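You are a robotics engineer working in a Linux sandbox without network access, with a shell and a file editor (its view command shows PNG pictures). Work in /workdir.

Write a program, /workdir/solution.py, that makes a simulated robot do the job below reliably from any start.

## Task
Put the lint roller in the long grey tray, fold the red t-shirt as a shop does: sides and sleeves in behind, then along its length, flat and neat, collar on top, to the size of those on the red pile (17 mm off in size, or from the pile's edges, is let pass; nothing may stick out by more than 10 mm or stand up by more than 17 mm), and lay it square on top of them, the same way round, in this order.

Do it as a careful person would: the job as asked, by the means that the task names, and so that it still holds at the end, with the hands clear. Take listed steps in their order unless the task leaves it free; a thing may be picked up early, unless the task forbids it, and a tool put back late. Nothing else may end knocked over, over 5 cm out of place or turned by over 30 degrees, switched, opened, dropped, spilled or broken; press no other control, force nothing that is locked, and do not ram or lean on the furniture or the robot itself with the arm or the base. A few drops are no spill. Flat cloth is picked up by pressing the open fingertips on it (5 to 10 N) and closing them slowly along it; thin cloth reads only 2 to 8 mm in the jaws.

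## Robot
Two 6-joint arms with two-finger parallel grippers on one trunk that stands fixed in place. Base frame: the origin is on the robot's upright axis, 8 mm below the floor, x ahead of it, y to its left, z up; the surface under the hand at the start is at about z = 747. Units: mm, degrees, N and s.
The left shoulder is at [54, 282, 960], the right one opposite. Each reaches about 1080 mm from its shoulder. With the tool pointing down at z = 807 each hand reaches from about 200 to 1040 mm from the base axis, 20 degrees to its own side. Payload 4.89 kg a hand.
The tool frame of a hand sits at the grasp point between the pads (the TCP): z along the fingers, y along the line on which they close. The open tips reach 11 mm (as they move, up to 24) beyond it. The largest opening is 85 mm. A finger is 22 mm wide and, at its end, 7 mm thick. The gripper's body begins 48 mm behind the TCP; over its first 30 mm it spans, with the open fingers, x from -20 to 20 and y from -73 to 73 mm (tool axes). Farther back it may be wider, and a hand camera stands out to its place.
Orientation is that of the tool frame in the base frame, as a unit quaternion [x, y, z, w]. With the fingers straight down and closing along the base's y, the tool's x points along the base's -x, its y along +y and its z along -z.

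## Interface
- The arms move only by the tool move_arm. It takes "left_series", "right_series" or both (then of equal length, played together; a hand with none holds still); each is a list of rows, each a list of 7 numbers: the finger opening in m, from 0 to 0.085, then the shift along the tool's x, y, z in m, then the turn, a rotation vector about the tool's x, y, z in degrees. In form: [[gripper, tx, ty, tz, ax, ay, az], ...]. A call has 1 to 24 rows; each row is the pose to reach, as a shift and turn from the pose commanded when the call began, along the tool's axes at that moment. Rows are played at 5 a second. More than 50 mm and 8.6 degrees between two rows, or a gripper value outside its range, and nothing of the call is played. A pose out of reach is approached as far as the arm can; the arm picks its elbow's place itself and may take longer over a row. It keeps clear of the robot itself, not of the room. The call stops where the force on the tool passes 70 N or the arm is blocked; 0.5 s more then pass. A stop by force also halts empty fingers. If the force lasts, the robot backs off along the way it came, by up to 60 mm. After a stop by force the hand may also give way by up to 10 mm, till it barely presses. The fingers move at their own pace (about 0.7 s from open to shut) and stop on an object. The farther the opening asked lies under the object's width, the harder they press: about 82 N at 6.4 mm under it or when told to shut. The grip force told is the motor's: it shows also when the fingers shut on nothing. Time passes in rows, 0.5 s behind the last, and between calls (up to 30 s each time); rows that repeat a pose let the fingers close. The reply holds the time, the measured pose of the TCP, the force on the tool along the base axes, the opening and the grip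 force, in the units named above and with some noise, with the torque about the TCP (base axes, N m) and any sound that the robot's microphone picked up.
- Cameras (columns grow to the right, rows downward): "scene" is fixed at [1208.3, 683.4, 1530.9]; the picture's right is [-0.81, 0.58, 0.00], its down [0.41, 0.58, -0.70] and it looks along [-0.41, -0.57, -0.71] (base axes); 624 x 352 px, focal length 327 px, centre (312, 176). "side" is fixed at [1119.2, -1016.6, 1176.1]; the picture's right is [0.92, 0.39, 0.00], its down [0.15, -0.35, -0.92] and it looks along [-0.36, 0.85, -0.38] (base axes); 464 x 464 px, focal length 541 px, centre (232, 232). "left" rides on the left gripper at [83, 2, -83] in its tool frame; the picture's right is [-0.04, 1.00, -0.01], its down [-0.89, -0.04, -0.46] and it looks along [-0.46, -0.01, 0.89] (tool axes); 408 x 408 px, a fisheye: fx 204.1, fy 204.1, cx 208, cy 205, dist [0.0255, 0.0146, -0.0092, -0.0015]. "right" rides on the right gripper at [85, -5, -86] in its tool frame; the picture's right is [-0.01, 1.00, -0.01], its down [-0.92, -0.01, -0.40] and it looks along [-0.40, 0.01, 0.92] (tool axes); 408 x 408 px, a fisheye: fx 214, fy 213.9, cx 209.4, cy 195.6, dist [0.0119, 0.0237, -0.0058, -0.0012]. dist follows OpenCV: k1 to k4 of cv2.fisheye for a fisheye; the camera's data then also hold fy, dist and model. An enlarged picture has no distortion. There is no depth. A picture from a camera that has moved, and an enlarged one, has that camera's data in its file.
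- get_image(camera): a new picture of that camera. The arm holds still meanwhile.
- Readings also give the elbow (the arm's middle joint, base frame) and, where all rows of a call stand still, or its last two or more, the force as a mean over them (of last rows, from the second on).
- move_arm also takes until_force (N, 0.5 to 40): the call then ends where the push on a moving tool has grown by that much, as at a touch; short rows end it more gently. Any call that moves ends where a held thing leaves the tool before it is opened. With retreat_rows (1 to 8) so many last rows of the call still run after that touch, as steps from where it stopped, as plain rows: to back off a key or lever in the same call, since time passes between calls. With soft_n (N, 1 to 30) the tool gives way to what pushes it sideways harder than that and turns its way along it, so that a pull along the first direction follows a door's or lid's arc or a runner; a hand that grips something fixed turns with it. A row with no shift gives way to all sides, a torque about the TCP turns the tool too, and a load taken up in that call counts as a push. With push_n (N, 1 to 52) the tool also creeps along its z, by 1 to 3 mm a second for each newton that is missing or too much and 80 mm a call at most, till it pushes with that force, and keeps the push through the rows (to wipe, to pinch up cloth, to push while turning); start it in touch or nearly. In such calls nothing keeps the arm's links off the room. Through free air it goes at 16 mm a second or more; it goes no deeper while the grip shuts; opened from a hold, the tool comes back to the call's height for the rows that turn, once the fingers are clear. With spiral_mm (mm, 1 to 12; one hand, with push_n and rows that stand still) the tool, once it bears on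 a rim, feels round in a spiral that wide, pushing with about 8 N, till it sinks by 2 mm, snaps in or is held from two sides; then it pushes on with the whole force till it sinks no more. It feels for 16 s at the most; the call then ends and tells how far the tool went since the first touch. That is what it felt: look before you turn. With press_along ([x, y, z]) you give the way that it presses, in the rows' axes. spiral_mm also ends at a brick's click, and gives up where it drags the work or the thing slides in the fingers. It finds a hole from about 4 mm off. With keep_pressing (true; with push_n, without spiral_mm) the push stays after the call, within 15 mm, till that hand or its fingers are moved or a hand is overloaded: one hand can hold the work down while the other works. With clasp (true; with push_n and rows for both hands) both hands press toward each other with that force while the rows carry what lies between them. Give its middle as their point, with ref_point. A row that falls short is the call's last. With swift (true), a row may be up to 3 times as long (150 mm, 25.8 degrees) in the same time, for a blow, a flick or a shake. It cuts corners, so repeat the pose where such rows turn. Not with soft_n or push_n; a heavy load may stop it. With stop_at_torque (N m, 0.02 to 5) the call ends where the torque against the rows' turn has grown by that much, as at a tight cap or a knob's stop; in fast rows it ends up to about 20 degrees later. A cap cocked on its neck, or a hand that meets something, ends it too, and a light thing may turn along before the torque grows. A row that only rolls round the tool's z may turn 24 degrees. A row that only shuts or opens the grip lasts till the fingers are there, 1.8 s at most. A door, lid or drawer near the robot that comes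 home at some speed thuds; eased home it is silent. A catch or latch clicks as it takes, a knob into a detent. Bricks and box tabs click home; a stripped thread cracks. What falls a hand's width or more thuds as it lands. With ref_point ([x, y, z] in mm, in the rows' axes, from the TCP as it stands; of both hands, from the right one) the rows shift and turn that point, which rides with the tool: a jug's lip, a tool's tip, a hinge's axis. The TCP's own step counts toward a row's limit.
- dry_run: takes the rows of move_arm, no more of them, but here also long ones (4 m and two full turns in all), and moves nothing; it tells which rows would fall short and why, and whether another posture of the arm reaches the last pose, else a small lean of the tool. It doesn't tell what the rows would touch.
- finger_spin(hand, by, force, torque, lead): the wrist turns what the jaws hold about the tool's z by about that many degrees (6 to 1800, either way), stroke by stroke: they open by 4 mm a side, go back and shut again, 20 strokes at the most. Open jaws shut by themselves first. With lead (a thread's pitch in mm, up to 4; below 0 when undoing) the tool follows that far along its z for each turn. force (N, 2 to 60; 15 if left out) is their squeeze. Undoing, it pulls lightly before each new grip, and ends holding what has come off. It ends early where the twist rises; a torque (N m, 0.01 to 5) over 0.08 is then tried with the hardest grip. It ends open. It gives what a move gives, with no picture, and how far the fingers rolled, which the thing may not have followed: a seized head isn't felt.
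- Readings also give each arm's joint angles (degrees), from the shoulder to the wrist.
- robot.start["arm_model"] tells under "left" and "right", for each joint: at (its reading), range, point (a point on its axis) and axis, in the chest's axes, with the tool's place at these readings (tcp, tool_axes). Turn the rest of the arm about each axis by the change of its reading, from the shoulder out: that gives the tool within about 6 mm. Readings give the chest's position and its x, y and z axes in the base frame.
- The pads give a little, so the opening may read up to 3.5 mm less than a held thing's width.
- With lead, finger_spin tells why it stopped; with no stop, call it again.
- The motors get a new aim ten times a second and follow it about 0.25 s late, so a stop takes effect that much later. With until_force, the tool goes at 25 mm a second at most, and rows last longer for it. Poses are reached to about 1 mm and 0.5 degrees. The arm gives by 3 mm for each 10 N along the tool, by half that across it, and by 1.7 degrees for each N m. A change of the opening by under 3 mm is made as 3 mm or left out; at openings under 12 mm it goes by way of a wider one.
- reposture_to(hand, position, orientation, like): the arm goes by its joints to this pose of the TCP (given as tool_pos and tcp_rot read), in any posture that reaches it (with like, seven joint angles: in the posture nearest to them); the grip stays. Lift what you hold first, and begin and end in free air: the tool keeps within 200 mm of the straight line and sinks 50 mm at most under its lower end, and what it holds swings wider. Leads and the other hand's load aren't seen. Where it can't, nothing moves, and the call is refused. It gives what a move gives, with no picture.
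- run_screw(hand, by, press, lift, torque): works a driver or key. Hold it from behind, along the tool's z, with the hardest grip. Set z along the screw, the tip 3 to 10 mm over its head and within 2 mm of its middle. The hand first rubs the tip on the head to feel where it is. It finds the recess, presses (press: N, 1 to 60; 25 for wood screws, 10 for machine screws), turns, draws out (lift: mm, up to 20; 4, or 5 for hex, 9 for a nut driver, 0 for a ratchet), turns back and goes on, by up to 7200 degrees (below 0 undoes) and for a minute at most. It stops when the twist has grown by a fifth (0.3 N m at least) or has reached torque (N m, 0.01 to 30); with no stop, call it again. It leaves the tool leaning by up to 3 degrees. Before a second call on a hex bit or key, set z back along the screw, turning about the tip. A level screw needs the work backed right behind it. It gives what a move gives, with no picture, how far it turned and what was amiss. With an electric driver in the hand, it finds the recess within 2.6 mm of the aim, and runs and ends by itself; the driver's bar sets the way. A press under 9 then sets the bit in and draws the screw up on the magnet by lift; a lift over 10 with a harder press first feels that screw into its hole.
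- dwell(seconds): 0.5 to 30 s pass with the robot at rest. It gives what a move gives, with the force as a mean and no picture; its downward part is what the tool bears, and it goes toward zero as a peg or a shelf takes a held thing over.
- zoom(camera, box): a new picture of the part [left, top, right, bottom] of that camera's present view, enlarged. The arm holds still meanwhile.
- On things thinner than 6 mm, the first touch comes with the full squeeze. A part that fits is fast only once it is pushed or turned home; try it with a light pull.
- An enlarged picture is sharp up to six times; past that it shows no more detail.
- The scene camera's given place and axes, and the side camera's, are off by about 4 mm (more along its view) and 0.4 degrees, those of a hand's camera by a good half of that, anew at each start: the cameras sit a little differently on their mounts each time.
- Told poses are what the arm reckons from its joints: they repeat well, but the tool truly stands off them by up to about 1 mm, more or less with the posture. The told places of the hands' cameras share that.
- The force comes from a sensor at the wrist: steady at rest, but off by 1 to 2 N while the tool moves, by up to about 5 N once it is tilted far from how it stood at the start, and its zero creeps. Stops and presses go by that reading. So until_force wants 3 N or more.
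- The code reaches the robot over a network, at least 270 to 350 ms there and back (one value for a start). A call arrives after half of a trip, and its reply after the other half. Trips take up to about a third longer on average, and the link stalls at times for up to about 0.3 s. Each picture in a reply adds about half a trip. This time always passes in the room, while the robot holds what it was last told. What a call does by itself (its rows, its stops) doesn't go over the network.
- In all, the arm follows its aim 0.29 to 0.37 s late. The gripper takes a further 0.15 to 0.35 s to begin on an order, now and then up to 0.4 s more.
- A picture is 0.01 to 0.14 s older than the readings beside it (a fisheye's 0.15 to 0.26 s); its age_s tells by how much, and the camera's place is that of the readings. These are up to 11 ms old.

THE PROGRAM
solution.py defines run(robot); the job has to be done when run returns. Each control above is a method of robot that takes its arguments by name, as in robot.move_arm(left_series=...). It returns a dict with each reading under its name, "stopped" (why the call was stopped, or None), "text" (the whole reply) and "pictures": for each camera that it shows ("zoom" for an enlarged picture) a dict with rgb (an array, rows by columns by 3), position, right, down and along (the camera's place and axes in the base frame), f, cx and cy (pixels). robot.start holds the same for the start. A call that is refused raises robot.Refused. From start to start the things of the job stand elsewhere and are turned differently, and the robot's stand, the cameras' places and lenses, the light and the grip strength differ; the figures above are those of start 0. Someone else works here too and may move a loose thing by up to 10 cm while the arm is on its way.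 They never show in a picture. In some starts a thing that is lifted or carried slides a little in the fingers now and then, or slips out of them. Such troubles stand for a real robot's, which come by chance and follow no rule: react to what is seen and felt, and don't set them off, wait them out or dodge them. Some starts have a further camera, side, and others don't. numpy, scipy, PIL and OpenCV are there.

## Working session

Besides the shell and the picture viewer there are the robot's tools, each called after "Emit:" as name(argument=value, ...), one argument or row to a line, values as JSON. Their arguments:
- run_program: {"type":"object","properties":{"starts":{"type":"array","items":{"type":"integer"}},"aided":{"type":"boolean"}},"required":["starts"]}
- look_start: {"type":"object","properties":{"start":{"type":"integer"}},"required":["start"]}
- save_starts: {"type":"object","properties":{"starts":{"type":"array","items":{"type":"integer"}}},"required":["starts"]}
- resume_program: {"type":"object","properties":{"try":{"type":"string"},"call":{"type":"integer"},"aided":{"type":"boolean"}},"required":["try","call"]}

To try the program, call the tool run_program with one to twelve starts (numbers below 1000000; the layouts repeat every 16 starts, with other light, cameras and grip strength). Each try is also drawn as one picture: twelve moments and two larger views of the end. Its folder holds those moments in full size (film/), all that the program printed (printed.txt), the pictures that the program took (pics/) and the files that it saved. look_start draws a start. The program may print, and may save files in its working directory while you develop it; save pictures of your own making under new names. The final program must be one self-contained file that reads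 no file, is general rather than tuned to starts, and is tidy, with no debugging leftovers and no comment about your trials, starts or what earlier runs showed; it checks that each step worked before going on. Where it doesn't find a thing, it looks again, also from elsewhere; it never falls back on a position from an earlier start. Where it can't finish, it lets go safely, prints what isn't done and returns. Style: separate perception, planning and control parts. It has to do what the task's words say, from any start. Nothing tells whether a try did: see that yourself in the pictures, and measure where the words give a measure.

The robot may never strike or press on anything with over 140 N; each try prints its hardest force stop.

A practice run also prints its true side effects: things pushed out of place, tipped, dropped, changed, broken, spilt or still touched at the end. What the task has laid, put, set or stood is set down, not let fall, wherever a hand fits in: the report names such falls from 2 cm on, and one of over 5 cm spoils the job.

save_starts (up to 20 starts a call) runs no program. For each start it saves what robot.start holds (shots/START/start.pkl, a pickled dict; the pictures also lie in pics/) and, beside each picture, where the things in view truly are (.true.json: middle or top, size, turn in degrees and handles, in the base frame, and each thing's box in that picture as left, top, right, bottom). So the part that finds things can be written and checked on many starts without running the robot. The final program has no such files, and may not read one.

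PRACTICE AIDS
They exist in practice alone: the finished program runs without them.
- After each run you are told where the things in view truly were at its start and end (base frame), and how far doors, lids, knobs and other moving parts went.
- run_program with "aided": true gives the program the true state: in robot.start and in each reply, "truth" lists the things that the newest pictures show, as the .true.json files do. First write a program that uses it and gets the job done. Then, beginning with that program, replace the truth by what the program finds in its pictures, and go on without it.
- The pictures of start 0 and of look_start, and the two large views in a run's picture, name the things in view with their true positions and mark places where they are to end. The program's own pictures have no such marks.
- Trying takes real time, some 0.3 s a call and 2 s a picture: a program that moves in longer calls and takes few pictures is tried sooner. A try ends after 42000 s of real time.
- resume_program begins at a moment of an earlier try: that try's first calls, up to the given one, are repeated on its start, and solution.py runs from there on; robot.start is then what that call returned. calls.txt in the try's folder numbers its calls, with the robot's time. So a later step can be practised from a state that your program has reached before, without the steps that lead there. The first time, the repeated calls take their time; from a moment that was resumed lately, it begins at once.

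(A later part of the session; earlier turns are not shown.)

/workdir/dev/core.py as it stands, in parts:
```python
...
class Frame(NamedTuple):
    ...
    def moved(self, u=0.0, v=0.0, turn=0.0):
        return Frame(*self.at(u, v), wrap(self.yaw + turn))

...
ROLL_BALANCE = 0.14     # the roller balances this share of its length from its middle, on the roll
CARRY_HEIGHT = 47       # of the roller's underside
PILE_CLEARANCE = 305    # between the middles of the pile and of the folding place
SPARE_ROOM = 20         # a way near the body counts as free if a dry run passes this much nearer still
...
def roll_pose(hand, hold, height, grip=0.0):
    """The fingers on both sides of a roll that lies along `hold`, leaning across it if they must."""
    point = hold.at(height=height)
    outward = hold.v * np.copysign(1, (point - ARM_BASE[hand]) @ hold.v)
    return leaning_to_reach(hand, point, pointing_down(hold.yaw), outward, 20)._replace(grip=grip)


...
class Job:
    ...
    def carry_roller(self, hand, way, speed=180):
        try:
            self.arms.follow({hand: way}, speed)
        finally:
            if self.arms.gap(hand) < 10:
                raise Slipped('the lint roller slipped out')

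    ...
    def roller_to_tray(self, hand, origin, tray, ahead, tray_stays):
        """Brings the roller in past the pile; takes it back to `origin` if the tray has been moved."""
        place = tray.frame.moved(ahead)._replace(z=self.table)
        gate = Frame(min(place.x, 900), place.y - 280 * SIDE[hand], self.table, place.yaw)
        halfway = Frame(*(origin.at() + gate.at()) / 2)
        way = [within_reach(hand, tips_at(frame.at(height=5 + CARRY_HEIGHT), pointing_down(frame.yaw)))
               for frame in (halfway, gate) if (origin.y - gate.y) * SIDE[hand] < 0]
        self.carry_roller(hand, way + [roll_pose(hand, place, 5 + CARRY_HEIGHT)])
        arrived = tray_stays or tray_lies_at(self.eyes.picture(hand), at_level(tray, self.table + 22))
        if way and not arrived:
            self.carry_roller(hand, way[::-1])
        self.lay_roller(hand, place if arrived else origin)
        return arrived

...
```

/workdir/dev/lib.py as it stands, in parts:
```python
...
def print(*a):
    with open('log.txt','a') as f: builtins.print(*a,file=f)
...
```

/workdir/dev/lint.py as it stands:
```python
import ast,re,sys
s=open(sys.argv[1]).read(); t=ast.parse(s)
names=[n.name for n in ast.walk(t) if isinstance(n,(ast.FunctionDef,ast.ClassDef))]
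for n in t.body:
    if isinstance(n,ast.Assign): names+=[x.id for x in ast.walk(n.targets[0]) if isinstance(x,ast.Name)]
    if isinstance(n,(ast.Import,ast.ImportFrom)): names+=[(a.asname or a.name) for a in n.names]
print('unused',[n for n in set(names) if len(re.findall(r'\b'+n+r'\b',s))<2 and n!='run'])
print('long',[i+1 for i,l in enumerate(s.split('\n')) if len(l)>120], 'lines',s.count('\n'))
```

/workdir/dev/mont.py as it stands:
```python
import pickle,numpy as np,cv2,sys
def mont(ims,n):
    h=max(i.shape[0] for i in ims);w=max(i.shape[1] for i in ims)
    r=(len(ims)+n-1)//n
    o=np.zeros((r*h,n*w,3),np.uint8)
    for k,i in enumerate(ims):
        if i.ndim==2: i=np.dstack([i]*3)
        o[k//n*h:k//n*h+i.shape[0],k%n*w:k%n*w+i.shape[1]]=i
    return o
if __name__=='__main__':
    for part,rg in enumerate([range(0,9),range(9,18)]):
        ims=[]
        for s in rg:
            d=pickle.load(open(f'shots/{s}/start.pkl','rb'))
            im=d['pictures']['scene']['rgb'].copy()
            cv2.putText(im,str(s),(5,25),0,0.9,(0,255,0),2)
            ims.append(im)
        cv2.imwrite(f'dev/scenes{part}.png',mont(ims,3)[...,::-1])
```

View /workdir/dev/traycheck.png

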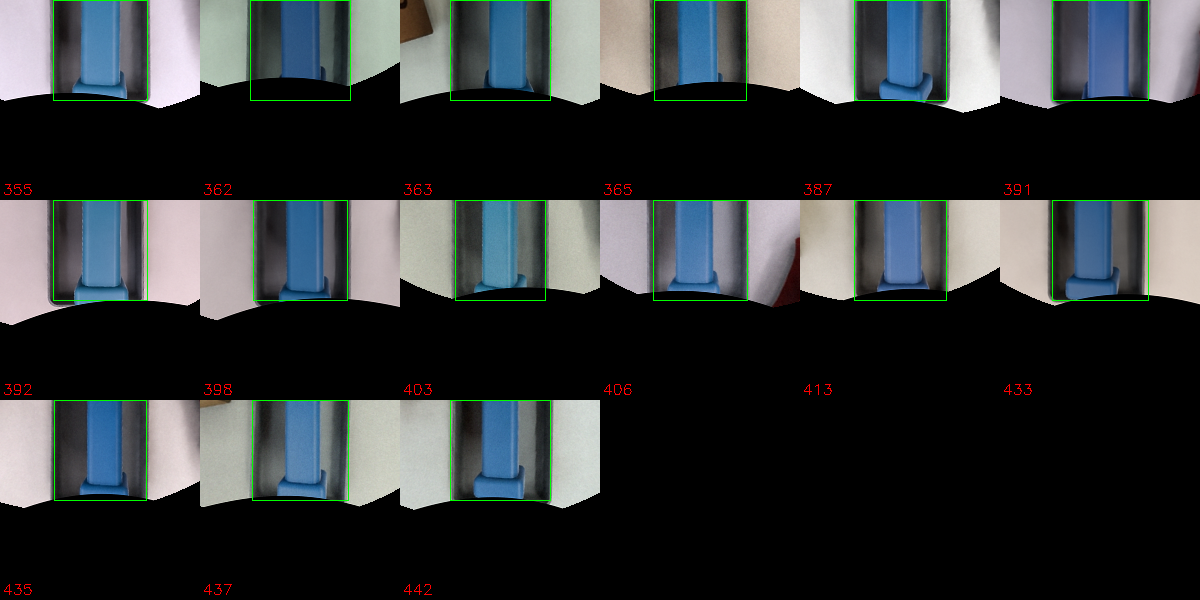

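```bash
cd /workdir && python - <<'E'
s=open('dev/core.py').read()
a="CARRY_HEIGHT = 47       # of the roller's underside\n"
assert s.count(a)==1
s=s.replace(a,a+"TRAY_SETBACK = 40       # this far short of its place over the tray, the hand's camera sees the tray's end\n")
a="        self.carry_roller(hand, way + [roll_pose(hand, place, 5 + CARRY_HEIGHT)])\n"
assert s.count(a)==1
s=s.replace(a,"        self.carry_roller(hand, way + [roll_pose(hand, place.moved(-TRAY_SETBACK), 5 + CARRY_HEIGHT)])\n")
open('dev/core.py','w').write(s)
E
python dev/lint.py dev/core.py; diff dev/core.py dev/core_032.py; cp dev/core.py dev/core_033.py; cp dev/core.py solution.py; python -c "import solution"
```

```text
unused []
long [] lines 1152
371d370
< TRAY_SETBACK = 40       # this far short of its place over the tray, the hand's camera sees the tray's end
1012c1011
<         self.carry_roller(hand, way + [roll_pose(hand, place.moved(-TRAY_SETBACK), 5 + CARRY_HEIGHT)])
---
>         self.carry_roller(hand, way + [roll_pose(hand, place, 5 + CARRY_HEIGHT)])
```

Emit:
run_program(
  starts=[440,441,443,447,448,449,450,451,452,453,454,455],
)

```text
start 440: the program ran to its end; ended at 232 s after 97 calls; force stops 0; side effects: none; picture: runs/033_start440/film.png
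truly, at the start (base frame, mm): lint roller middle [711.0, 377.0, 765.0], turned -70.0 degrees; roller tray top [940.0, -331.0, 748.0], turned -83.0 degrees; red t-shirt middle [769.0, 39.0, 747.0], its own corners (two of the hem, then the upper outer ends) [[516.0, 171.0, 746.0], [567.0, -158.0, 747.0], [923.0, -187.0, 746.0], [865.0, 287.0, 745.0]], the middle of its top edge [958.0, 65.0, 762.0], 100% lying open; folded red t-shirt middle [685.0, -410.0, 796.0], turned -93.0 degrees; folded red t-shirt middle [684.0, -416.0, 775.0], turned -92.0 degrees; folded red t-shirt middle [690.0, -424.0, 754.0], turned -95.0 degrees
truly, at the end (base frame, mm): lint roller middle [942.0, -333.0, 769.0], turned -174.0 degrees; roller tray top [940.0, -331.0, 748.0], turned -83.0 degrees; red t-shirt middle [676.0, -409.0, 819.0], its own corners (two of the hem, then the upper outer ends) [[784.0, -409.0, 818.0], [795.0, -448.0, 809.0], [709.0, -346.0, 820.0], [724.0, -436.0, 820.0]], the middle of its top edge [776.0, -430.0, 827.0], 28% lying open; folded red t-shirt middle [678.0, -409.0, 796.0], turned -93.0 degrees; folded red t-shirt middle [677.0, -415.0, 775.0], turned -92.0 degrees; folded red t-shirt middle [683.0, -423.0, 754.0], turned -94.0 degrees
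Done: the lint roller is in the tray and the folded shirt is on the pile.

start 441: the program ran to its end; ended at 226 s after 99 calls; force stops 0; side effects: none; picture: runs/033_start441/film.png
truly, at the start (base frame, mm): lint roller middle [704.0, 385.0, 760.0], turned 137.0 degrees; roller tray top [847.0, -425.0, 742.0], turned -103.0 degrees; red t-shirt middle [766.0, -12.0, 742.0], its own corners (two of the hem, then the upper outer ends) [[719.0, 66.0, 757.0], [524.0, -167.0, 743.0], [869.0, -264.0, 741.0], [877.0, 241.0, 741.0]], the middle of its top edge [961.0, -13.0, 740.0], 94% lying open; folded red t-shirt middle [583.0, -360.0, 790.0], turned -93.0 degrees; folded red t-shirt middle [584.0, -358.0, 769.0], turned -91.0 degrees; folded red t-shirt middle [589.0, -365.0, 748.0], turned -94.0 degrees
truly, at the end (base frame, mm): lint roller middle [848.0, -424.0, 764.0], turned -12.0 degrees; roller tray top [848.0, -425.0, 742.0], turned -103.0 degrees; red t-shirt middle [571.0, -358.0, 813.0], its own corners (two of the hem, then the upper outer ends) [[658.0, -344.0, 814.0], [671.0, -384.0, 810.0], [606.0, -296.0, 818.0], [629.0, -409.0, 813.0]], the middle of its top edge [683.0, -376.0, 805.0], 27% lying open; folded red t-shirt middle [583.0, -360.0, 790.0], turned -93.0 degrees; folded red t-shirt middle [584.0, -358.0, 769.0], turned -91.0 degrees; folded red t-shirt middle [589.0, -365.0, 748.0], turned -94.0 degrees
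Done: the lint roller is in the tray and the folded shirt is on the pile.

start 443: the program ran to its end; ended at 229 s after 97 calls; force stops 0; side effects: none; picture: runs/033_start443/film.png
truly, at the start (base frame, mm): lint roller middle [897.0, 308.0, 763.0], turned -114.0 degrees; roller tray top [939.0, -487.0, 746.0], turned -108.0 degrees; red t-shirt middle [789.0, -54.0, 744.0], its own corners (two of the hem, then the upper outer ends) [[550.0, 102.0, 744.0], [565.0, -231.0, 744.0], [915.0, -301.0, 745.0], [892.0, 203.0, 745.0]], the middle of its top edge [992.0, -45.0, 744.0], 100% lying open; folded red t-shirt middle [660.0, -476.0, 794.0], turned -99.0 degrees; folded red t-shirt middle [658.0, -481.0, 773.0], turned -97.0 degrees; folded red t-shirt middle [663.0, -489.0, 752.0], turned -100.0 degrees
truly, at the end (base frame, mm): lint roller middle [940.0, -489.0, 767.0], turned 162.0 degrees; roller tray top [939.0, -487.0, 746.0], turned -108.0 degrees; red t-shirt middle [654.0, -476.0, 816.0], its own corners (two of the hem, then the upper outer ends) [[758.0, -463.0, 806.0], [753.0, -508.0, 814.0], [707.0, -466.0, 811.0], [690.0, -532.0, 820.0]], the middle of its top edge [758.0, -475.0, 821.0], 28% lying open; folded red t-shirt middle [660.0, -476.0, 794.0], turned -99.0 degrees; folded red t-shirt middle [658.0, -481.0, 773.0], turned -97.0 degrees; folded red t-shirt middle [663.0, -489.0, 752.0], turned -100.0 degrees
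Stopped: the shirt lies on the pile, but it differs from the others in size. Not done: lay it square on the pile; take the hands clear.

start 447: the program ran to its end; ended at 228 s after 97 calls; force stops 0; side effects: none; picture: runs/033_start447/film.png
truly, at the start (base frame, mm): lint roller middle [733.0, 326.0, 769.0], turned 88.0 degrees; roller tray top [893.0, -474.0, 751.0], turned -95.0 degrees; red t-shirt middle [786.0, -39.0, 750.0], its own corners (two of the hem, then the upper outer ends) [[555.0, 125.0, 749.0], [559.0, -209.0, 749.0], [912.0, -277.0, 749.0], [906.0, 201.0, 749.0]], the middle of its top edge [979.0, -21.0, 749.0], 100% lying open; folded red t-shirt middle [617.0, -436.0, 799.0], turned -100.0 degrees; folded red t-shirt middle [615.0, -439.0, 778.0], turned -99.0 degrees; folded red t-shirt middle [620.0, -448.0, 757.0], turned -102.0 degrees; long grey tray middle [893.0, -474.0, 760.0], turned -95.0 degrees
truly, at the end (base frame, mm): lint roller middle [897.0, -466.0, 773.0], turned -3.0 degrees; roller tray top [894.0, -474.0, 751.0], turned -95.0 degrees; red t-shirt middle [616.0, -431.0, 822.0], its own corners (two of the hem, then the upper outer ends) [[705.0, -453.0, 824.0], [703.0, -455.0, 827.0], [666.0, -370.0, 828.0], [668.0, -476.0, 818.0]], the middle of its top edge [723.0, -457.0, 814.0], 26% lying open; folded red t-shirt middle [617.0, -436.0, 799.0], turned -100.0 degrees; folded red t-shirt middle [615.0, -439.0, 778.0], turned -99.0 degrees; folded red t-shirt middle [620.0, -448.0, 757.0], turned -102.0 degrees
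Done: the lint roller is in the tray and the folded shirt is on the pile.

start 448: the program ran to its end; ended at 268 s after 113 calls; force stops 0; side effects: none; picture: runs/033_start448/film.png
truly, at the start (base frame, mm): lint roller middle [896.0, 390.0, 771.0], turned -151.0 degrees; roller tray top [903.0, -479.0, 751.0], turned -93.0 degrees; red t-shirt middle [781.0, -27.0, 750.0], its own corners (two of the hem, then the upper outer ends) [[545.0, 134.0, 749.0], [554.0, -199.0, 750.0], [902.0, -276.0, 750.0], [889.0, 229.0, 750.0]], the middle of its top edge [984.0, -21.0, 749.0], 100% lying open; folded red t-shirt middle [673.0, -428.0, 799.0], turned -92.0 degrees; folded red t-shirt middle [672.0, -429.0, 778.0], turned -91.0 degrees; folded red t-shirt middle [678.0, -437.0, 757.0], turned -94.0 degrees
truly, at the end (base frame, mm): lint roller middle [911.0, -479.0, 774.0], turned 177.0 degrees; roller tray top [905.0, -479.0, 751.0], turned -93.0 degrees; red t-shirt middle [663.0, -427.0, 822.0], its own corners (two of the hem, then the upper outer ends) [[764.0, -413.0, 822.0], [756.0, -430.0, 827.0], [714.0, -370.0, 820.0], [705.0, -482.0, 824.0]], the middle of its top edge [777.0, -426.0, 819.0], 27% lying open; folded red t-shirt middle [672.0, -427.0, 799.0], turned -92.0 degrees; folded red t-shirt middle [671.0, -428.0, 778.0], turned -90.0 degrees; folded red t-shirt middle [677.0, -436.0, 757.0], turned -93.0 degrees
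Done: the lint roller is in the tray and the folded shirt is on the pile.

start 449: the program ran to its end; ended at 236 s after 95 calls; force stops 0; side effects: none; picture: runs/033_start449/film.png
truly, at the start (base frame, mm): lint roller middle [579.0, 355.0, 758.0], turned -37.0 degrees; roller tray top [939.0, -402.0, 740.0], turned -91.0 degrees; red t-shirt middle [759.0, 0.0, 739.0], its own corners (two of the hem, then the upper outer ends) [[502.0, 122.0, 738.0], [561.0, -205.0, 739.0], [917.0, -228.0, 739.0], [827.0, 268.0, 739.0]], the middle of its top edge [959.0, 36.0, 738.0], 100% lying open; folded red t-shirt middle [675.0, -421.0, 788.0], turned -80.0 degrees; folded red t-shirt middle [676.0, -416.0, 767.0], turned -79.0 degrees; folded red t-shirt middle [683.0, -423.0, 746.0], turned -82.0 degrees; long grey tray middle [939.0, -402.0, 749.0], turned -91.0 degrees
truly, at the end (base frame, mm): lint roller middle [933.0, -404.0, 762.0], turned 179.0 degrees; roller tray top [939.0, -402.0, 740.0], turned -91.0 degrees; red t-shirt middle [667.0, -421.0, 813.0], its own corners (two of the hem, then the upper outer ends) [[777.0, -356.0, 810.0], [764.0, -389.0, 815.0], [702.0, -363.0, 809.0], [703.0, -479.0, 819.0]], the middle of its top edge [771.0, -400.0, 820.0], 26% lying open; folded red t-shirt middle [672.0, -421.0, 788.0], turned -80.0 degrees; folded red t-shirt middle [672.0, -416.0, 767.0], turned -79.0 degrees; folded red t-shirt middle [680.0, -423.0, 746.0], turned -82.0 degrees
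Done: the lint roller is in the tray and the folded shirt is on the pile.

start 450: the program ran to its end; ended at 254 s after 112 calls; force stops 0; side effects: none; picture: runs/033_start450/film.png
truly, at the start (base frame, mm): lint roller middle [849.0, 359.0, 757.0], turned 35.0 degrees; roller tray top [836.0, -448.0, 740.0], turned -103.0 degrees; red t-shirt middle [733.0, -27.0, 738.0], its own corners (two of the hem, then the upper outer ends) [[503.0, 142.0, 738.0], [500.0, -191.0, 738.0], [845.0, -281.0, 739.0], [850.0, 224.0, 739.0]], the middle of its top edge [936.0, -29.0, 737.0], 100% lying open; folded red t-shirt middle [559.0, -439.0, 788.0], turned -92.0 degrees; folded red t-shirt middle [561.0, -436.0, 767.0], turned -91.0 degrees; folded red t-shirt middle [567.0, -444.0, 746.0], turned -93.0 degrees; child shirts carton middle [1077.0, 336.0, 837.0], turned -93.0 degrees; long grey tray middle [836.0, -448.0, 748.0], turned -103.0 degrees
truly, at the end (base frame, mm): lint roller middle [840.0, -444.0, 761.0], turned -13.0 degrees; roller tray top [837.0, -448.0, 740.0], turned -103.0 degrees; red t-shirt middle [550.0, -441.0, 809.0], its own corners (two of the hem, then the upper outer ends) [[645.0, -423.0, 808.0], [646.0, -457.0, 805.0], [599.0, -404.0, 807.0], [587.0, -503.0, 812.0]], the middle of its top edge [663.0, -445.0, 800.0], 27% lying open; folded red t-shirt middle [559.0, -438.0, 788.0], turned -92.0 degrees; folded red t-shirt middle [561.0, -436.0, 767.0], turned -91.0 degrees; folded red t-shirt middle [567.0, -444.0, 746.0], turned -93.0 degrees
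Done: the lint roller is in the tray and the folded shirt is on the pile.

start 451: the program ran to its end; ended at 212 s after 88 calls; force stops 0; side effects: none; picture: runs/033_start451/film.png
truly, at the start (base frame, mm): lint roller middle [599.0, 416.0, 753.0], turned -118.0 degrees; roller tray top [867.0, -334.0, 735.0], turned -97.0 degrees; red t-shirt middle [766.0, 94.0, 734.0], its own corners (two of the hem, then the upper outer ends) [[512.0, 225.0, 733.0], [682.0, 47.0, 737.0], [907.0, -146.0, 733.0], [844.0, 355.0, 733.0]], the middle of its top edge [963.0, 115.0, 733.0], 98% lying open; folded red t-shirt middle [660.0, -309.0, 783.0], turned -82.0 degrees; folded red t-shirt middle [661.0, -304.0, 762.0], turned -80.0 degrees; folded red t-shirt middle [668.0, -311.0, 741.0], turned -83.0 degrees
truly, at the end (base frame, mm): lint roller middle [862.0, -336.0, 757.0], turned 172.0 degrees; roller tray top [867.0, -334.0, 735.0], turned -97.0 degrees; red t-shirt middle [659.0, -310.0, 805.0], its own corners (two of the hem, then the upper outer ends) [[761.0, -277.0, 802.0], [754.0, -307.0, 806.0], [697.0, -255.0, 803.0], [701.0, -372.0, 807.0]], the middle of its top edge [771.0, -293.0, 803.0], 27% lying open; folded red t-shirt middle [660.0, -309.0, 783.0], turned -81.0 degrees; folded red t-shirt middle [660.0, -304.0, 762.0], turned -80.0 degrees; folded red t-shirt middle [668.0, -311.0, 741.0], turned -83.0 degrees
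Done: the lint roller is in the tray and the folded shirt is on the pile.

start 452: the program ran to its end; ended at 220 s after 98 calls; force stops 0; side effects: none; picture: runs/033_start452/film.png
truly, at the start (base frame, mm): lint roller middle [738.0, 365.0, 757.0], turned 130.0 degrees; roller tray top [848.0, -448.0, 739.0], turned -102.0 degrees; red t-shirt middle [759.0, -25.0, 738.0], its own corners (two of the hem, then the upper outer ends) [[535.0, 152.0, 737.0], [519.0, -180.0, 738.0], [861.0, -283.0, 738.0], [885.0, 222.0, 738.0]], the middle of its top edge [961.0, -35.0, 737.0], 100% lying open; folded red t-shirt middle [589.0, -410.0, 787.0], turned -100.0 degrees; folded red t-shirt middle [587.0, -412.0, 766.0], turned -99.0 degrees; folded red t-shirt middle [592.0, -421.0, 745.0], turned -102.0 degrees
truly, at the end (base frame, mm): lint roller middle [848.0, -444.0, 761.0], turned -13.0 degrees; roller tray top [848.0, -448.0, 739.0], turned -102.0 degrees; red t-shirt middle [581.0, -409.0, 810.0], its own corners (two of the hem, then the upper outer ends) [[675.0, -411.0, 811.0], [671.0, -429.0, 813.0], [643.0, -362.0, 809.0], [612.0, -477.0, 819.0]], the middle of its top edge [690.0, -430.0, 801.0], 26% lying open; folded red t-shirt middle [588.0, -410.0, 787.0], turned -100.0 degrees; folded red t-shirt middle [587.0, -411.0, 766.0], turned -99.0 degrees; folded red t-shirt middle [591.0, -420.0, 745.0], turned -101.0 degrees
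Done: the lint roller is in the tray and the folded shirt is on the pile.

start 453: the program ran to its end; ended at 190 s after 81 calls; force stops 0; side effects: none; picture: runs/033_start453/film.png
truly, at the start (base frame, mm): lint roller middle [746.0, 235.0, 751.0], turned -117.0 degrees; roller tray top [874.0, -539.0, 734.0], turned -101.0 degrees; red t-shirt middle [773.0, -73.0, 733.0], its own corners (two of the hem, then the upper outer ends) [[543.0, 96.0, 732.0], [539.0, -237.0, 733.0], [885.0, -327.0, 733.0], [890.0, 178.0, 733.0]], the middle of its top edge [975.0, -75.0, 732.0], 100% lying open; folded red t-shirt middle [614.0, -381.0, 782.0], turned -94.0 degrees; folded red t-shirt middle [616.0, -379.0, 761.0], turned -93.0 degrees; folded red t-shirt middle [619.0, -387.0, 740.0], turned -95.0 degrees; long grey tray middle [874.0, -539.0, 742.0], turned -101.0 degrees
truly, at the end (base frame, mm): lint roller middle [867.0, -541.0, 755.0], turned 169.0 degrees; roller tray top [874.0, -539.0, 734.0], turned -101.0 degrees; red t-shirt middle [602.0, -379.0, 805.0], its own corners (two of the hem, then the upper outer ends) [[706.0, -368.0, 805.0], [700.0, -393.0, 806.0], [650.0, -334.0, 802.0], [630.0, -445.0, 808.0]], the middle of its top edge [711.0, -382.0, 806.0], 26% lying open; folded red t-shirt middle [611.0, -380.0, 782.0], turned -94.0 degrees; folded red t-shirt middle [612.0, -379.0, 761.0], turned -92.0 degrees; folded red t-shirt middle [616.0, -387.0, 740.0], turned -95.0 degrees
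Done: the lint roller is in the tray and the folded shirt is on the pile.

start 454: the program ran to its end; ended at 226 s after 95 calls; force stops 0; side effects: none; picture: runs/033_start454/film.png
truly, at the start (base frame, mm): lint roller middle [723.0, 353.0, 754.0], turned -93.0 degrees; roller tray top [872.0, -389.0, 737.0], turned -68.0 degrees; red t-shirt middle [752.0, 50.0, 737.0], its own corners (two of the hem, then the upper outer ends) [[513.0, 192.0, 735.0], [539.0, -139.0, 735.0], [853.0, -97.0, 748.0], [852.0, 304.0, 736.0]], the middle of its top edge [956.0, 57.0, 735.0], 96% lying open; folded red t-shirt middle [646.0, -310.0, 785.0], turned -93.0 degrees; folded red t-shirt middle [644.0, -312.0, 764.0], turned -91.0 degrees; folded red t-shirt middle [650.0, -320.0, 743.0], turned -94.0 degrees; long grey tray middle [872.0, -389.0, 745.0], turned -68.0 degrees
truly, at the end (base frame, mm): lint roller middle [873.0, -392.0, 758.0], turned -158.0 degrees; roller tray top [872.0, -389.0, 737.0], turned -68.0 degrees; red t-shirt middle [637.0, -309.0, 809.0], its own corners (two of the hem, then the upper outer ends) [[733.0, -301.0, 805.0], [731.0, -311.0, 810.0], [686.0, -276.0, 805.0], [670.0, -376.0, 806.0]], the middle of its top edge [746.0, -311.0, 805.0], 25% lying open; folded red t-shirt middle [641.0, -310.0, 785.0], turned -92.0 degrees; folded red t-shirt middle [643.0, -312.0, 764.0], turned -91.0 degrees; folded red t-shirt middle [649.0, -320.0, 743.0], turned -94.0 degrees
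Done: the lint roller is in the tray and the folded shirt is on the pile.

start 455: the program ran to its end; ended at 268 s after 114 calls; force stops 0; side effects: none; picture: runs/033_start455/film.png
truly, at the start (base frame, mm): lint roller middle [811.0, 335.0, 767.0], turned -106.0 degrees; roller tray top [861.0, -494.0, 748.0], turned -82.0 degrees; red t-shirt middle [769.0, -40.0, 747.0], its own corners (two of the hem, then the upper outer ends) [[532.0, 118.0, 746.0], [543.0, -215.0, 747.0], [893.0, -288.0, 747.0], [875.0, 216.0, 747.0]], the middle of its top edge [972.0, -33.0, 746.0], 100% lying open; folded red t-shirt middle [640.0, -398.0, 797.0], turned -94.0 degrees; folded red t-shirt middle [639.0, -399.0, 775.0], turned -92.0 degrees; folded red t-shirt middle [644.0, -407.0, 755.0], turned -95.0 degrees; long grey tray middle [861.0, -494.0, 757.0], turned -82.0 degrees
truly, at the end (base frame, mm): lint roller middle [866.0, -497.0, 770.0], turned 11.0 degrees; roller tray top [862.0, -494.0, 748.0], turned -82.0 degrees; red t-shirt middle [637.0, -400.0, 819.0], its own corners (two of the hem, then the upper outer ends) [[739.0, -383.0, 816.0], [732.0, -395.0, 819.0], [686.0, -341.0, 817.0], [664.0, -469.0, 824.0]], the middle of its top edge [749.0, -422.0, 814.0], 27% lying open; folded red t-shirt middle [640.0, -398.0, 797.0], turned -94.0 degrees; folded red t-shirt middle [639.0, -399.0, 775.0], turned -92.0 degrees; folded red t-shirt middle [644.0, -407.0, 755.0], turned -95.0 degrees
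Done: the lint roller is in the tray and the folded shirt is on the pile.
```

```bash
cd /workdir && cat >> dev/ends.txt <<'E'
440 678 -409 796 -93
441 583 -360 790 -93
443 660 -476 794 -99
447 617 -436 799 -100
448 672 -427 799 -92
449 672 -421 788 -80
450 559 -438 788 -92
451 660 -309 783 -81
452 588 -410 787 -100
453 611 -380 782 -94
454 641 -310 785 -92
455 640 -398 797 -94
E
python dev/u.py 033; cp dev/a.png dev/folds_033.png; for d in runs/033_*; do echo -n "${d: -3}: "; ls $d/pics/*.png | xargs -n1 basename | grep -v -E '^000|zoom' | sed 's/.png//; s/_left/L/; s/_right/R/' | tr '\n' ' '; echo; done
python - <<'E'
import glob,cv2,numpy as np
rows=[]
for n in (448,450,455):
    fs=[f for f in sorted(glob.glob(f'/workdir/runs/033_start{n}/pics/*.png')) if '/000_' not in f and 'zoom' not in f]
    ims=[]
    for f in fs[3:19]:
        im=cv2.resize(cv2.imread(f),(220,220)); cv2.putText(im,f'{n} '+f.split('/')[-1][:-4],(2,14),0,.5,(0,0,255),1); ims.append(im)
    rows+= [np.hstack(ims[:8]),np.hstack(ims[8:])]
cv2.imwrite('/workdir/dev/slow_033.png',np.vstack(rows))
E
```

```text
440 strip L435[185,183,178,174] o2 | pk L223[178,173,183,191] o7 | pile 219x179 | end L221[178,185,197,205] o7 u[-103, 119] v[-102, 102] yaw0.4
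441 strip L432[177,173,167,161] o5 | pk L227[166,168,175,176] o1 | pile 218x177 | end L226[168,175,182,188] o6 u[-121, 108] v[-94, 95] yaw1.2
443 strip L436[190,183,180,173] o5 | pk L225[174,175,187,195] o8 | pile 218x179 | end L222[179,187,206,209] o7 u[-111, 117] v[-104, 106] yaw1.1
447 strip L432[164,167,167,165] o1 | pk L228[162,165,171,175] o2 | pile 218x179 | end L224[161,170,181,190] o9 u[-108, 119] v[-88, 102] yaw1.8
448 strip L438[171,175,170,167] o1 | pk L229[170,170,177,179] o3 | pile 219x178 | end L232[171,177,184,187] o5 u[-114, 121] v[-91, 98] yaw1.1
449 strip L441[185,186,179,172] o2 | pk L226[176,169,183,180] o3 | pile 221x181 | end L232[177,177,184,182] o2 u[-112, 126] v[-90, 94] yaw1.5
450 strip L435[176,170,165,164] o5 | pk L230[167,164,176,170] o7 | pile 219x179 | end L230[160,166,178,183] o5 u[-115, 118] v[-95, 88] yaw-0.5
451 strip L432[181,175,172,167] o5 | pk L225[166,167,173,172] o2 | pile 216x177 | end L229[168,173,182,184] o3 u[-105, 130] v[-99, 85] yaw-2.7
452 strip L434[175,172,168,164] o3 | pk L235[174,166,172,178] o4 | pile 222x182 | end L234[170,170,182,187] o6 u[-119, 117] v[-95, 93] yaw-0.1
453 strip L430[173,172,171,168] o4 | pk L224[172,171,183,186] o4 | pile 220x179 | end L227[175,172,187,191] o5 u[-116, 114] v[-97, 94] yaw0.1
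454 strip L438[177,174,168,162] o3 | pk L228[159,160,162,163] o2 | pile 220x179 | end L222[164,170,172,173] o1 u[-110, 117] v[-87, 90] yaw1.7
455 strip L442[177,177,172,166] o1 | pk L230[169,164,170,173] o5 | pile 217x177 | end L232[168,169,178,182] o5 u[-109, 125] v[-96, 87] yaw-1.5
440: 002L 003R 006L 008R 012L 016L 031L 035R 045R 053R 057R 061R 067L 087R 099R 102R 124R 
441: 002L 003R 006R 008R 013L 016L 031L 035R 045R 054R 057R 061R 067R 086R 099R 102R 125R 
443: 002L 003R 006R 008R 012L 015L 030L 034R 044R 053R 056R 060R 066R 085L 097R 100R 122R 
447: 002L 003R 006R 008R 012L 015L 030L 034R 045R 053R 056R 060R 066R 085R 097R 100R 122R 
448: 002L 003R 006R 009R 013L 016L 029R 032L 036L 040L 054L 059R 076R 079R 082R 088R 107L 118R 121R 142R 
449: 002L 003R 006R 009R 013L 015L 030L 033R 044R 052R 055R 059R 065R 084L 096R 099R 121R 
450: 002L 003R 006R 008R 013L 016L 027L 030L 034L 048L 053R 063R 072R 075R 079R 085R 104L 116R 120R 140R 
451: 002L 003R 006L 008L 011R 015L 018R 029R 038R 041R 045R 051L 054L 072L 074L 086R 090R 111R 
452: 002L 003R 006R 008R 012L 016L 031L 035R 046R 054R 057R 061R 067R 086L 098R 101R 123R 
453: 002L 003R 006R 008R 011L 015R 025R 035R 037R 040R 046R 065L 079R 082R 104R 
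454: 002L 003R 006L 009R 012L 015L 030L 034R 044R 052R 054R 058R 064L 085L 097R 100R 121R 
455: 002L 003R 006R 008R 012L 015L 027R 031L 033L 035L 039L 054L 058R 075R 079R 082R 088R 107L 118R 121R 142R 
```

View /workdir/dev/folds_033.png

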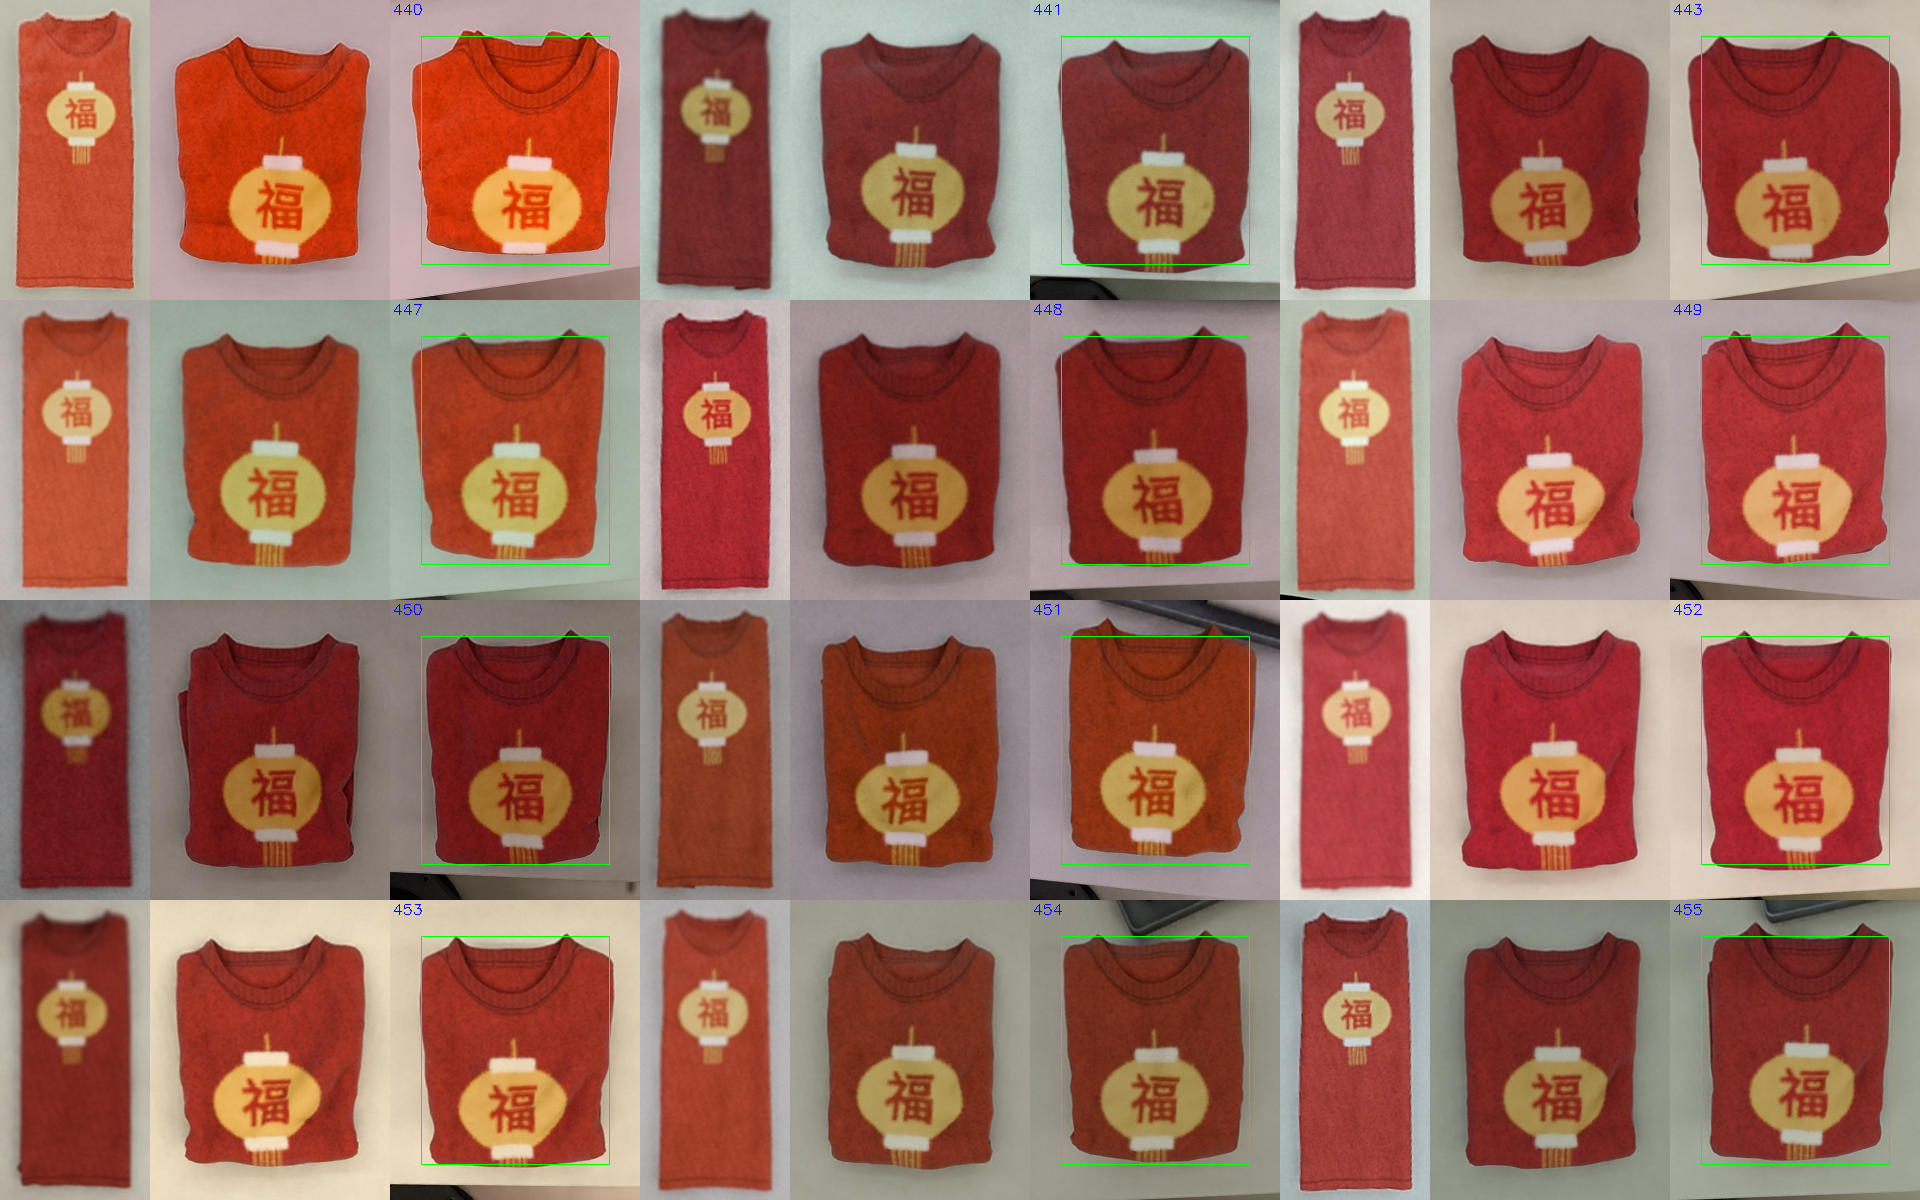

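View /workdir/dev/slow_033.png

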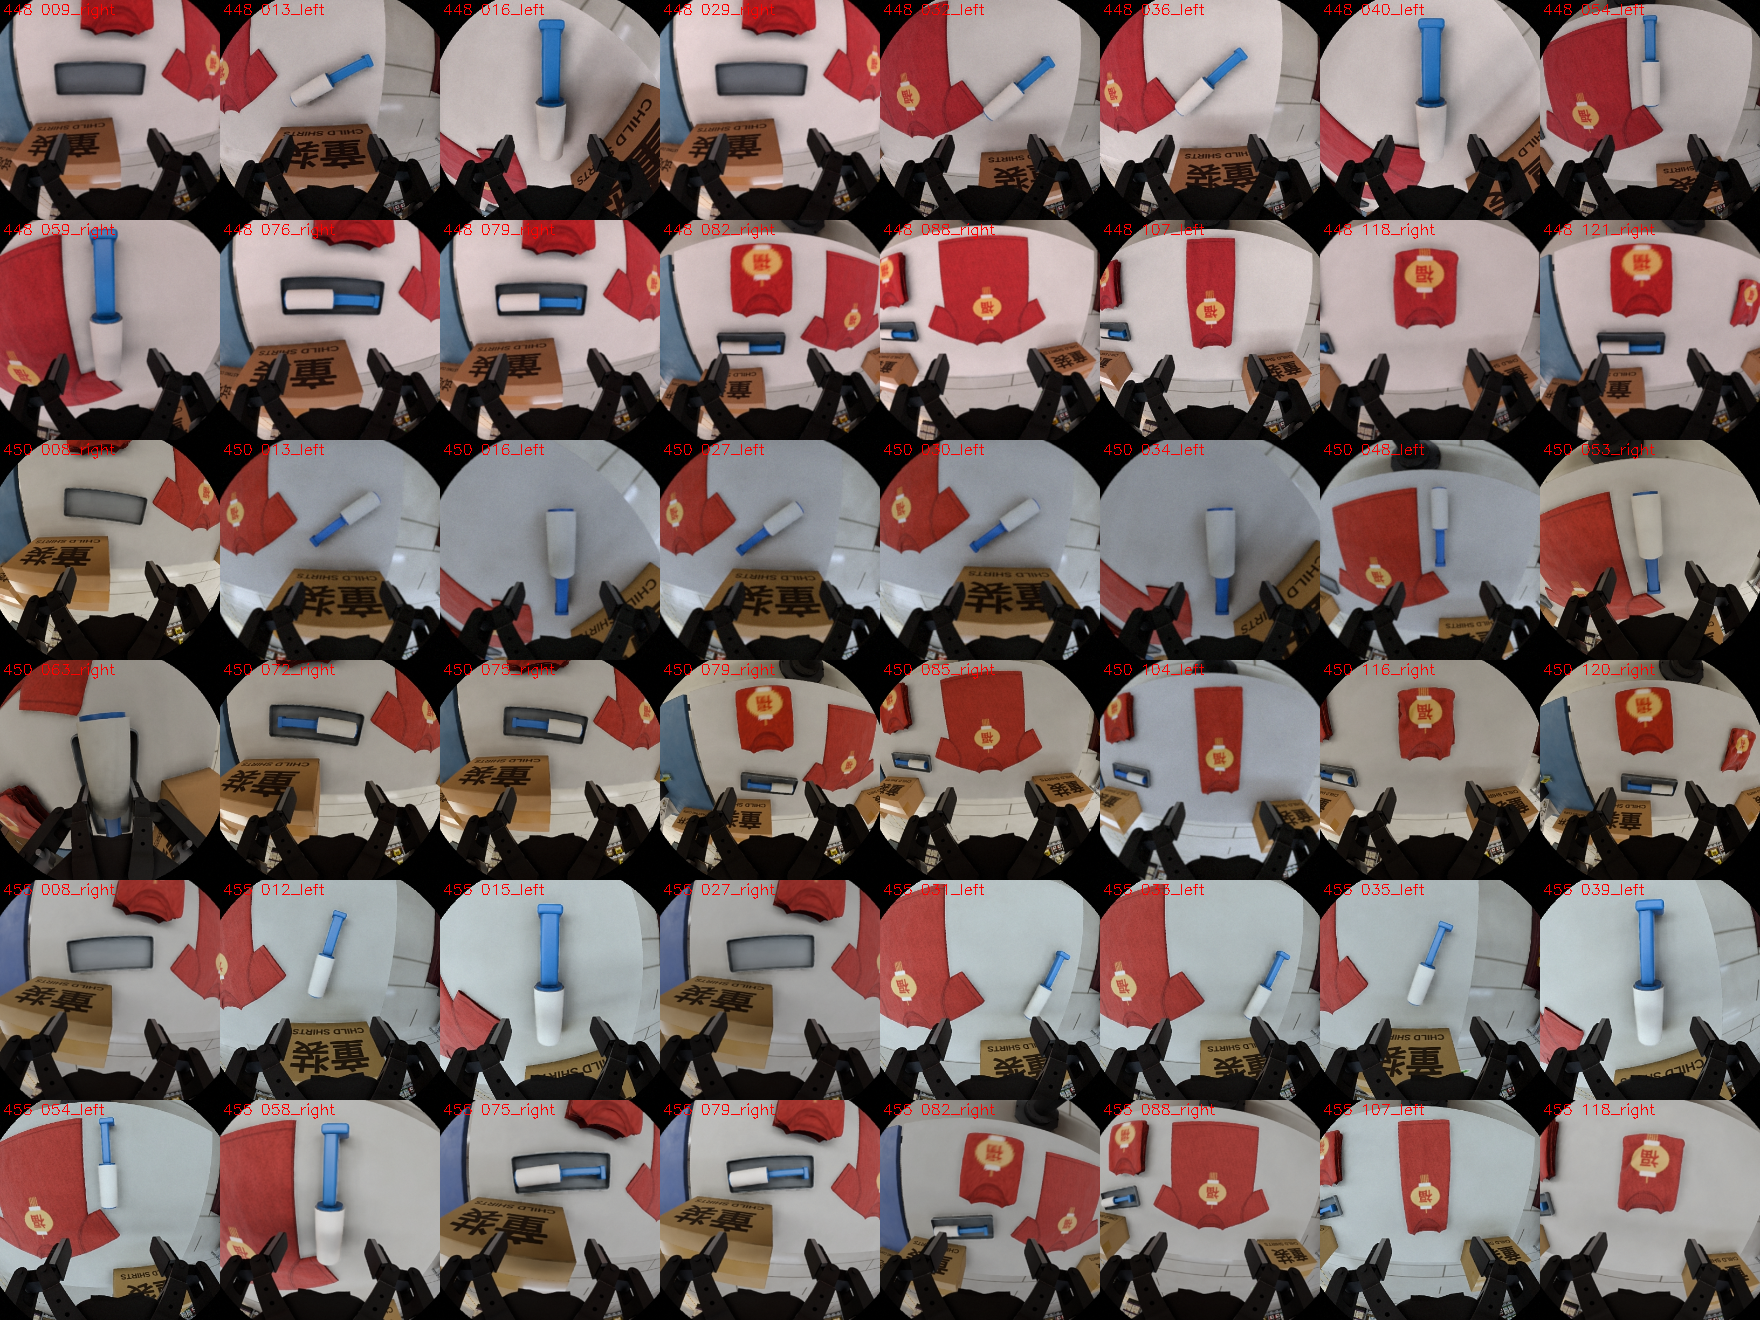

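```bash
cd /workdir; cat dev/reg.py | head -40; ls dev/*.py | tr '\n' ' '; for b in 028 030 031 032 033; do python dev/u.py $b | sed "s/^/$b /" > dev/u_$b.txt & done; wait; python - <<'E'
import re,glob,numpy as np,ast
R=[]
for f in sorted(glob.glob('/workdir/dev/u_0*.txt')):
    for l in open(f):
        m=re.match(r'(\d+) (\d+) strip L(\d+)(\[.*?\]).*pk L(\d+)(\[.*?\]).*end L(\d+)(\[.*?\])',l)
        if m:
            s,k,e=[ast.literal_eval(m[i]) for i in (4,6,8)]
            R.append((int(m[1]),int(m[2]),int(m[3]),*s,max(k[2:]),max(e),min(e)))
R=np.array(R,float); W=R[:,4:6].mean(1); q=W/R[:,2]
o=np.argsort(q)
for lo,hi in ((0,.385),(.385,.392),(.392,.4),(.4,.408),(.408,.416),(.416,1)):
    m=(q>=lo)&(q<hi)
    print(lo,hi,m.sum(),'collar',R[m,6].mean().round(),'pk',R[m,7].mean().round(),R[m,7].std().round(1),'end',R[m,8].mean().round(),R[m,8].std().round(1),sorted(R[m,8].astype(int).tolist()))
print('end mean/sd',R[:,8].mean().round(1),R[:,8].std().round(1))
for name,X in (('q',[q]),('collar',[R[:,6]]),('collar/L',[R[:,6]/R[:,2]]),('pk',[R[:,7]]),('q+pk',[q,R[:,7]])):
    A=np.c_[np.ones(len(R)),np.array(X).T]; c=np.linalg.lstsq(A,R[:,8],rcond=None)[0]; print(name,c.round(2),(R[:,8]-A@c).std().round(1))
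E
```

```text
import pickle,numpy as np
R=pickle.load(open('/workdir/dev/asym.pkl','rb'))
for o in R:
    b=o['b']; s=o['s']; p=o['p']
    o['t1']=np.interp(s['W']/s['L'],*(((.387,.417),(4,9)) if b<'027' else ((.387,.42),(4 if b=='027' else 5,13))))
    o['t2']=o['t1'] if b<'029' else np.interp((s['W']+p['Wm'])/2/s['L'],(.387,.42),(2,13.5))
    o['aim']=(0,0,0) if b<'029' else {1:(-1,1.5,-.3),-1:(-1,-1.5,-1.7)}[o['side']] if b<'031' else {1:(3,1.5,-.3),-1:(3,-1.2,-1.5)}[o['side']]
    o['f1']=sum(p['sh'])-sum(s['sh']); o['f2']=sum(o['e']['sh'])-sum(p['sh'])
def reg(y,xs,sel=lambda o:True):
    Q=[o for o in R if sel(o)]
    Y=np.array([eval(y,{},o) for o in Q]); X=np.array([[1.]+[eval(x,{},o) for x in xs] for o in Q]); m=X.mean(0); X[:,1:]-=m[1:]
    c=np.linalg.lstsq(X,Y,rcond=None)[0]; res=Y-X@c; s=np.sqrt(res@res/(len(Y)-len(c))); se=s*np.sqrt(np.diag(np.linalg.inv(X.T@X)))
    print(f'{y}: n{len(Y)} sd {Y.std():.2f}->{s:.2f} =',f'{c[0]:.1f}',*[f'{a:+.2f}(±{b:.2f})*[{x}-{k:.1f}]' for a,b,x,k in zip(c[1:],se[1:],xs,m[1:])])
dev/asym.py dev/asym2.py dev/core.py dev/core_011.py dev/core_013.py dev/core_016.py dev/core_017.py dev/core_019.py dev/core_020.py dev/core_022.py dev/core_023.py dev/core_026.py dev/core_028.py dev/core_029.py dev/core_030.py dev/core_031.py dev/core_032.py dev/core_033.py dev/d.py dev/e.py dev/exp_008.py dev/exp_016.py dev/exp_017.py dev/exp_019.py dev/exp_021.py dev/exp_022.py dev/exp_023.py dev/exp_024.py dev/exp_025.py dev/exp_027.py dev/exp_z.py dev/fl.py dev/lib.py dev/lint.py dev/m.py dev/mont.py dev/reg.py dev/skew.py dev/st.py dev/sw.py dev/t1.py dev/t294.py dev/t339.py dev/t_again.py dev/t_arms.py dev/t_cams.py dev/t_carry.py dev/t_edge.py dev/t_flap.py dev/t_perc.py dev/t_plans.py dev/t_reach.py dev/t_reach2.py dev/t_room.py dev/t_shirt.py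 dev/t_side.py dev/t_side2.py dev/t_side3.py dev/t_side4.py dev/t_size.py dev/t_strip.py dev/t_tray.py dev/t_tray2.py dev/t_tray3.py dev/t_traycheck.py dev/truths.py dev/u.py dev/wrap.py 0 0.385 9 collar 163.0 pk 173.0 5.4 end 183.0 6.9 [171, 179, 179, 180, 181, 185, 186, 188, 197]
0.385 0.392 13 collar 163.0 pk 174.0 7.5 end 184.0 5.5 [173, 178, 178, 180, 183, 183, 183, 187, 187, 188, 189, 190, 193]
0.392 0.4 13 collar 165.0 pk 179.0 4.5 end 187.0 5.2 [176, 179, 182, 182, 187, 187, 187, 188, 188, 191, 191, 192, 195]
0.4 0.408 14 collar 168.0 pk 178.0 5.6 end 188.0 6.5 [179, 181, 183, 183, 184, 185, 186, 186, 187, 190, 192, 194, 194, 205]
0.408 0.416 7 collar 170.0 pk 182.0 5.4 end 191.0 7.1 [183, 184, 187, 191, 195, 195, 205]
0.416 1 4 collar 171.0 pk 186.0 9.8 end 199.0 7.4 [188, 199, 200, 209]
end mean/sd 187.1 7.5
q [ 53.86 335.83] 6.3
collar [16.56  1.03] 6.3
collar/L [ -7.28 510.48] 5.9
pk [55.5   0.74] 5.2
q+pk [ 20.34 139.79   0.63] 5.0
```

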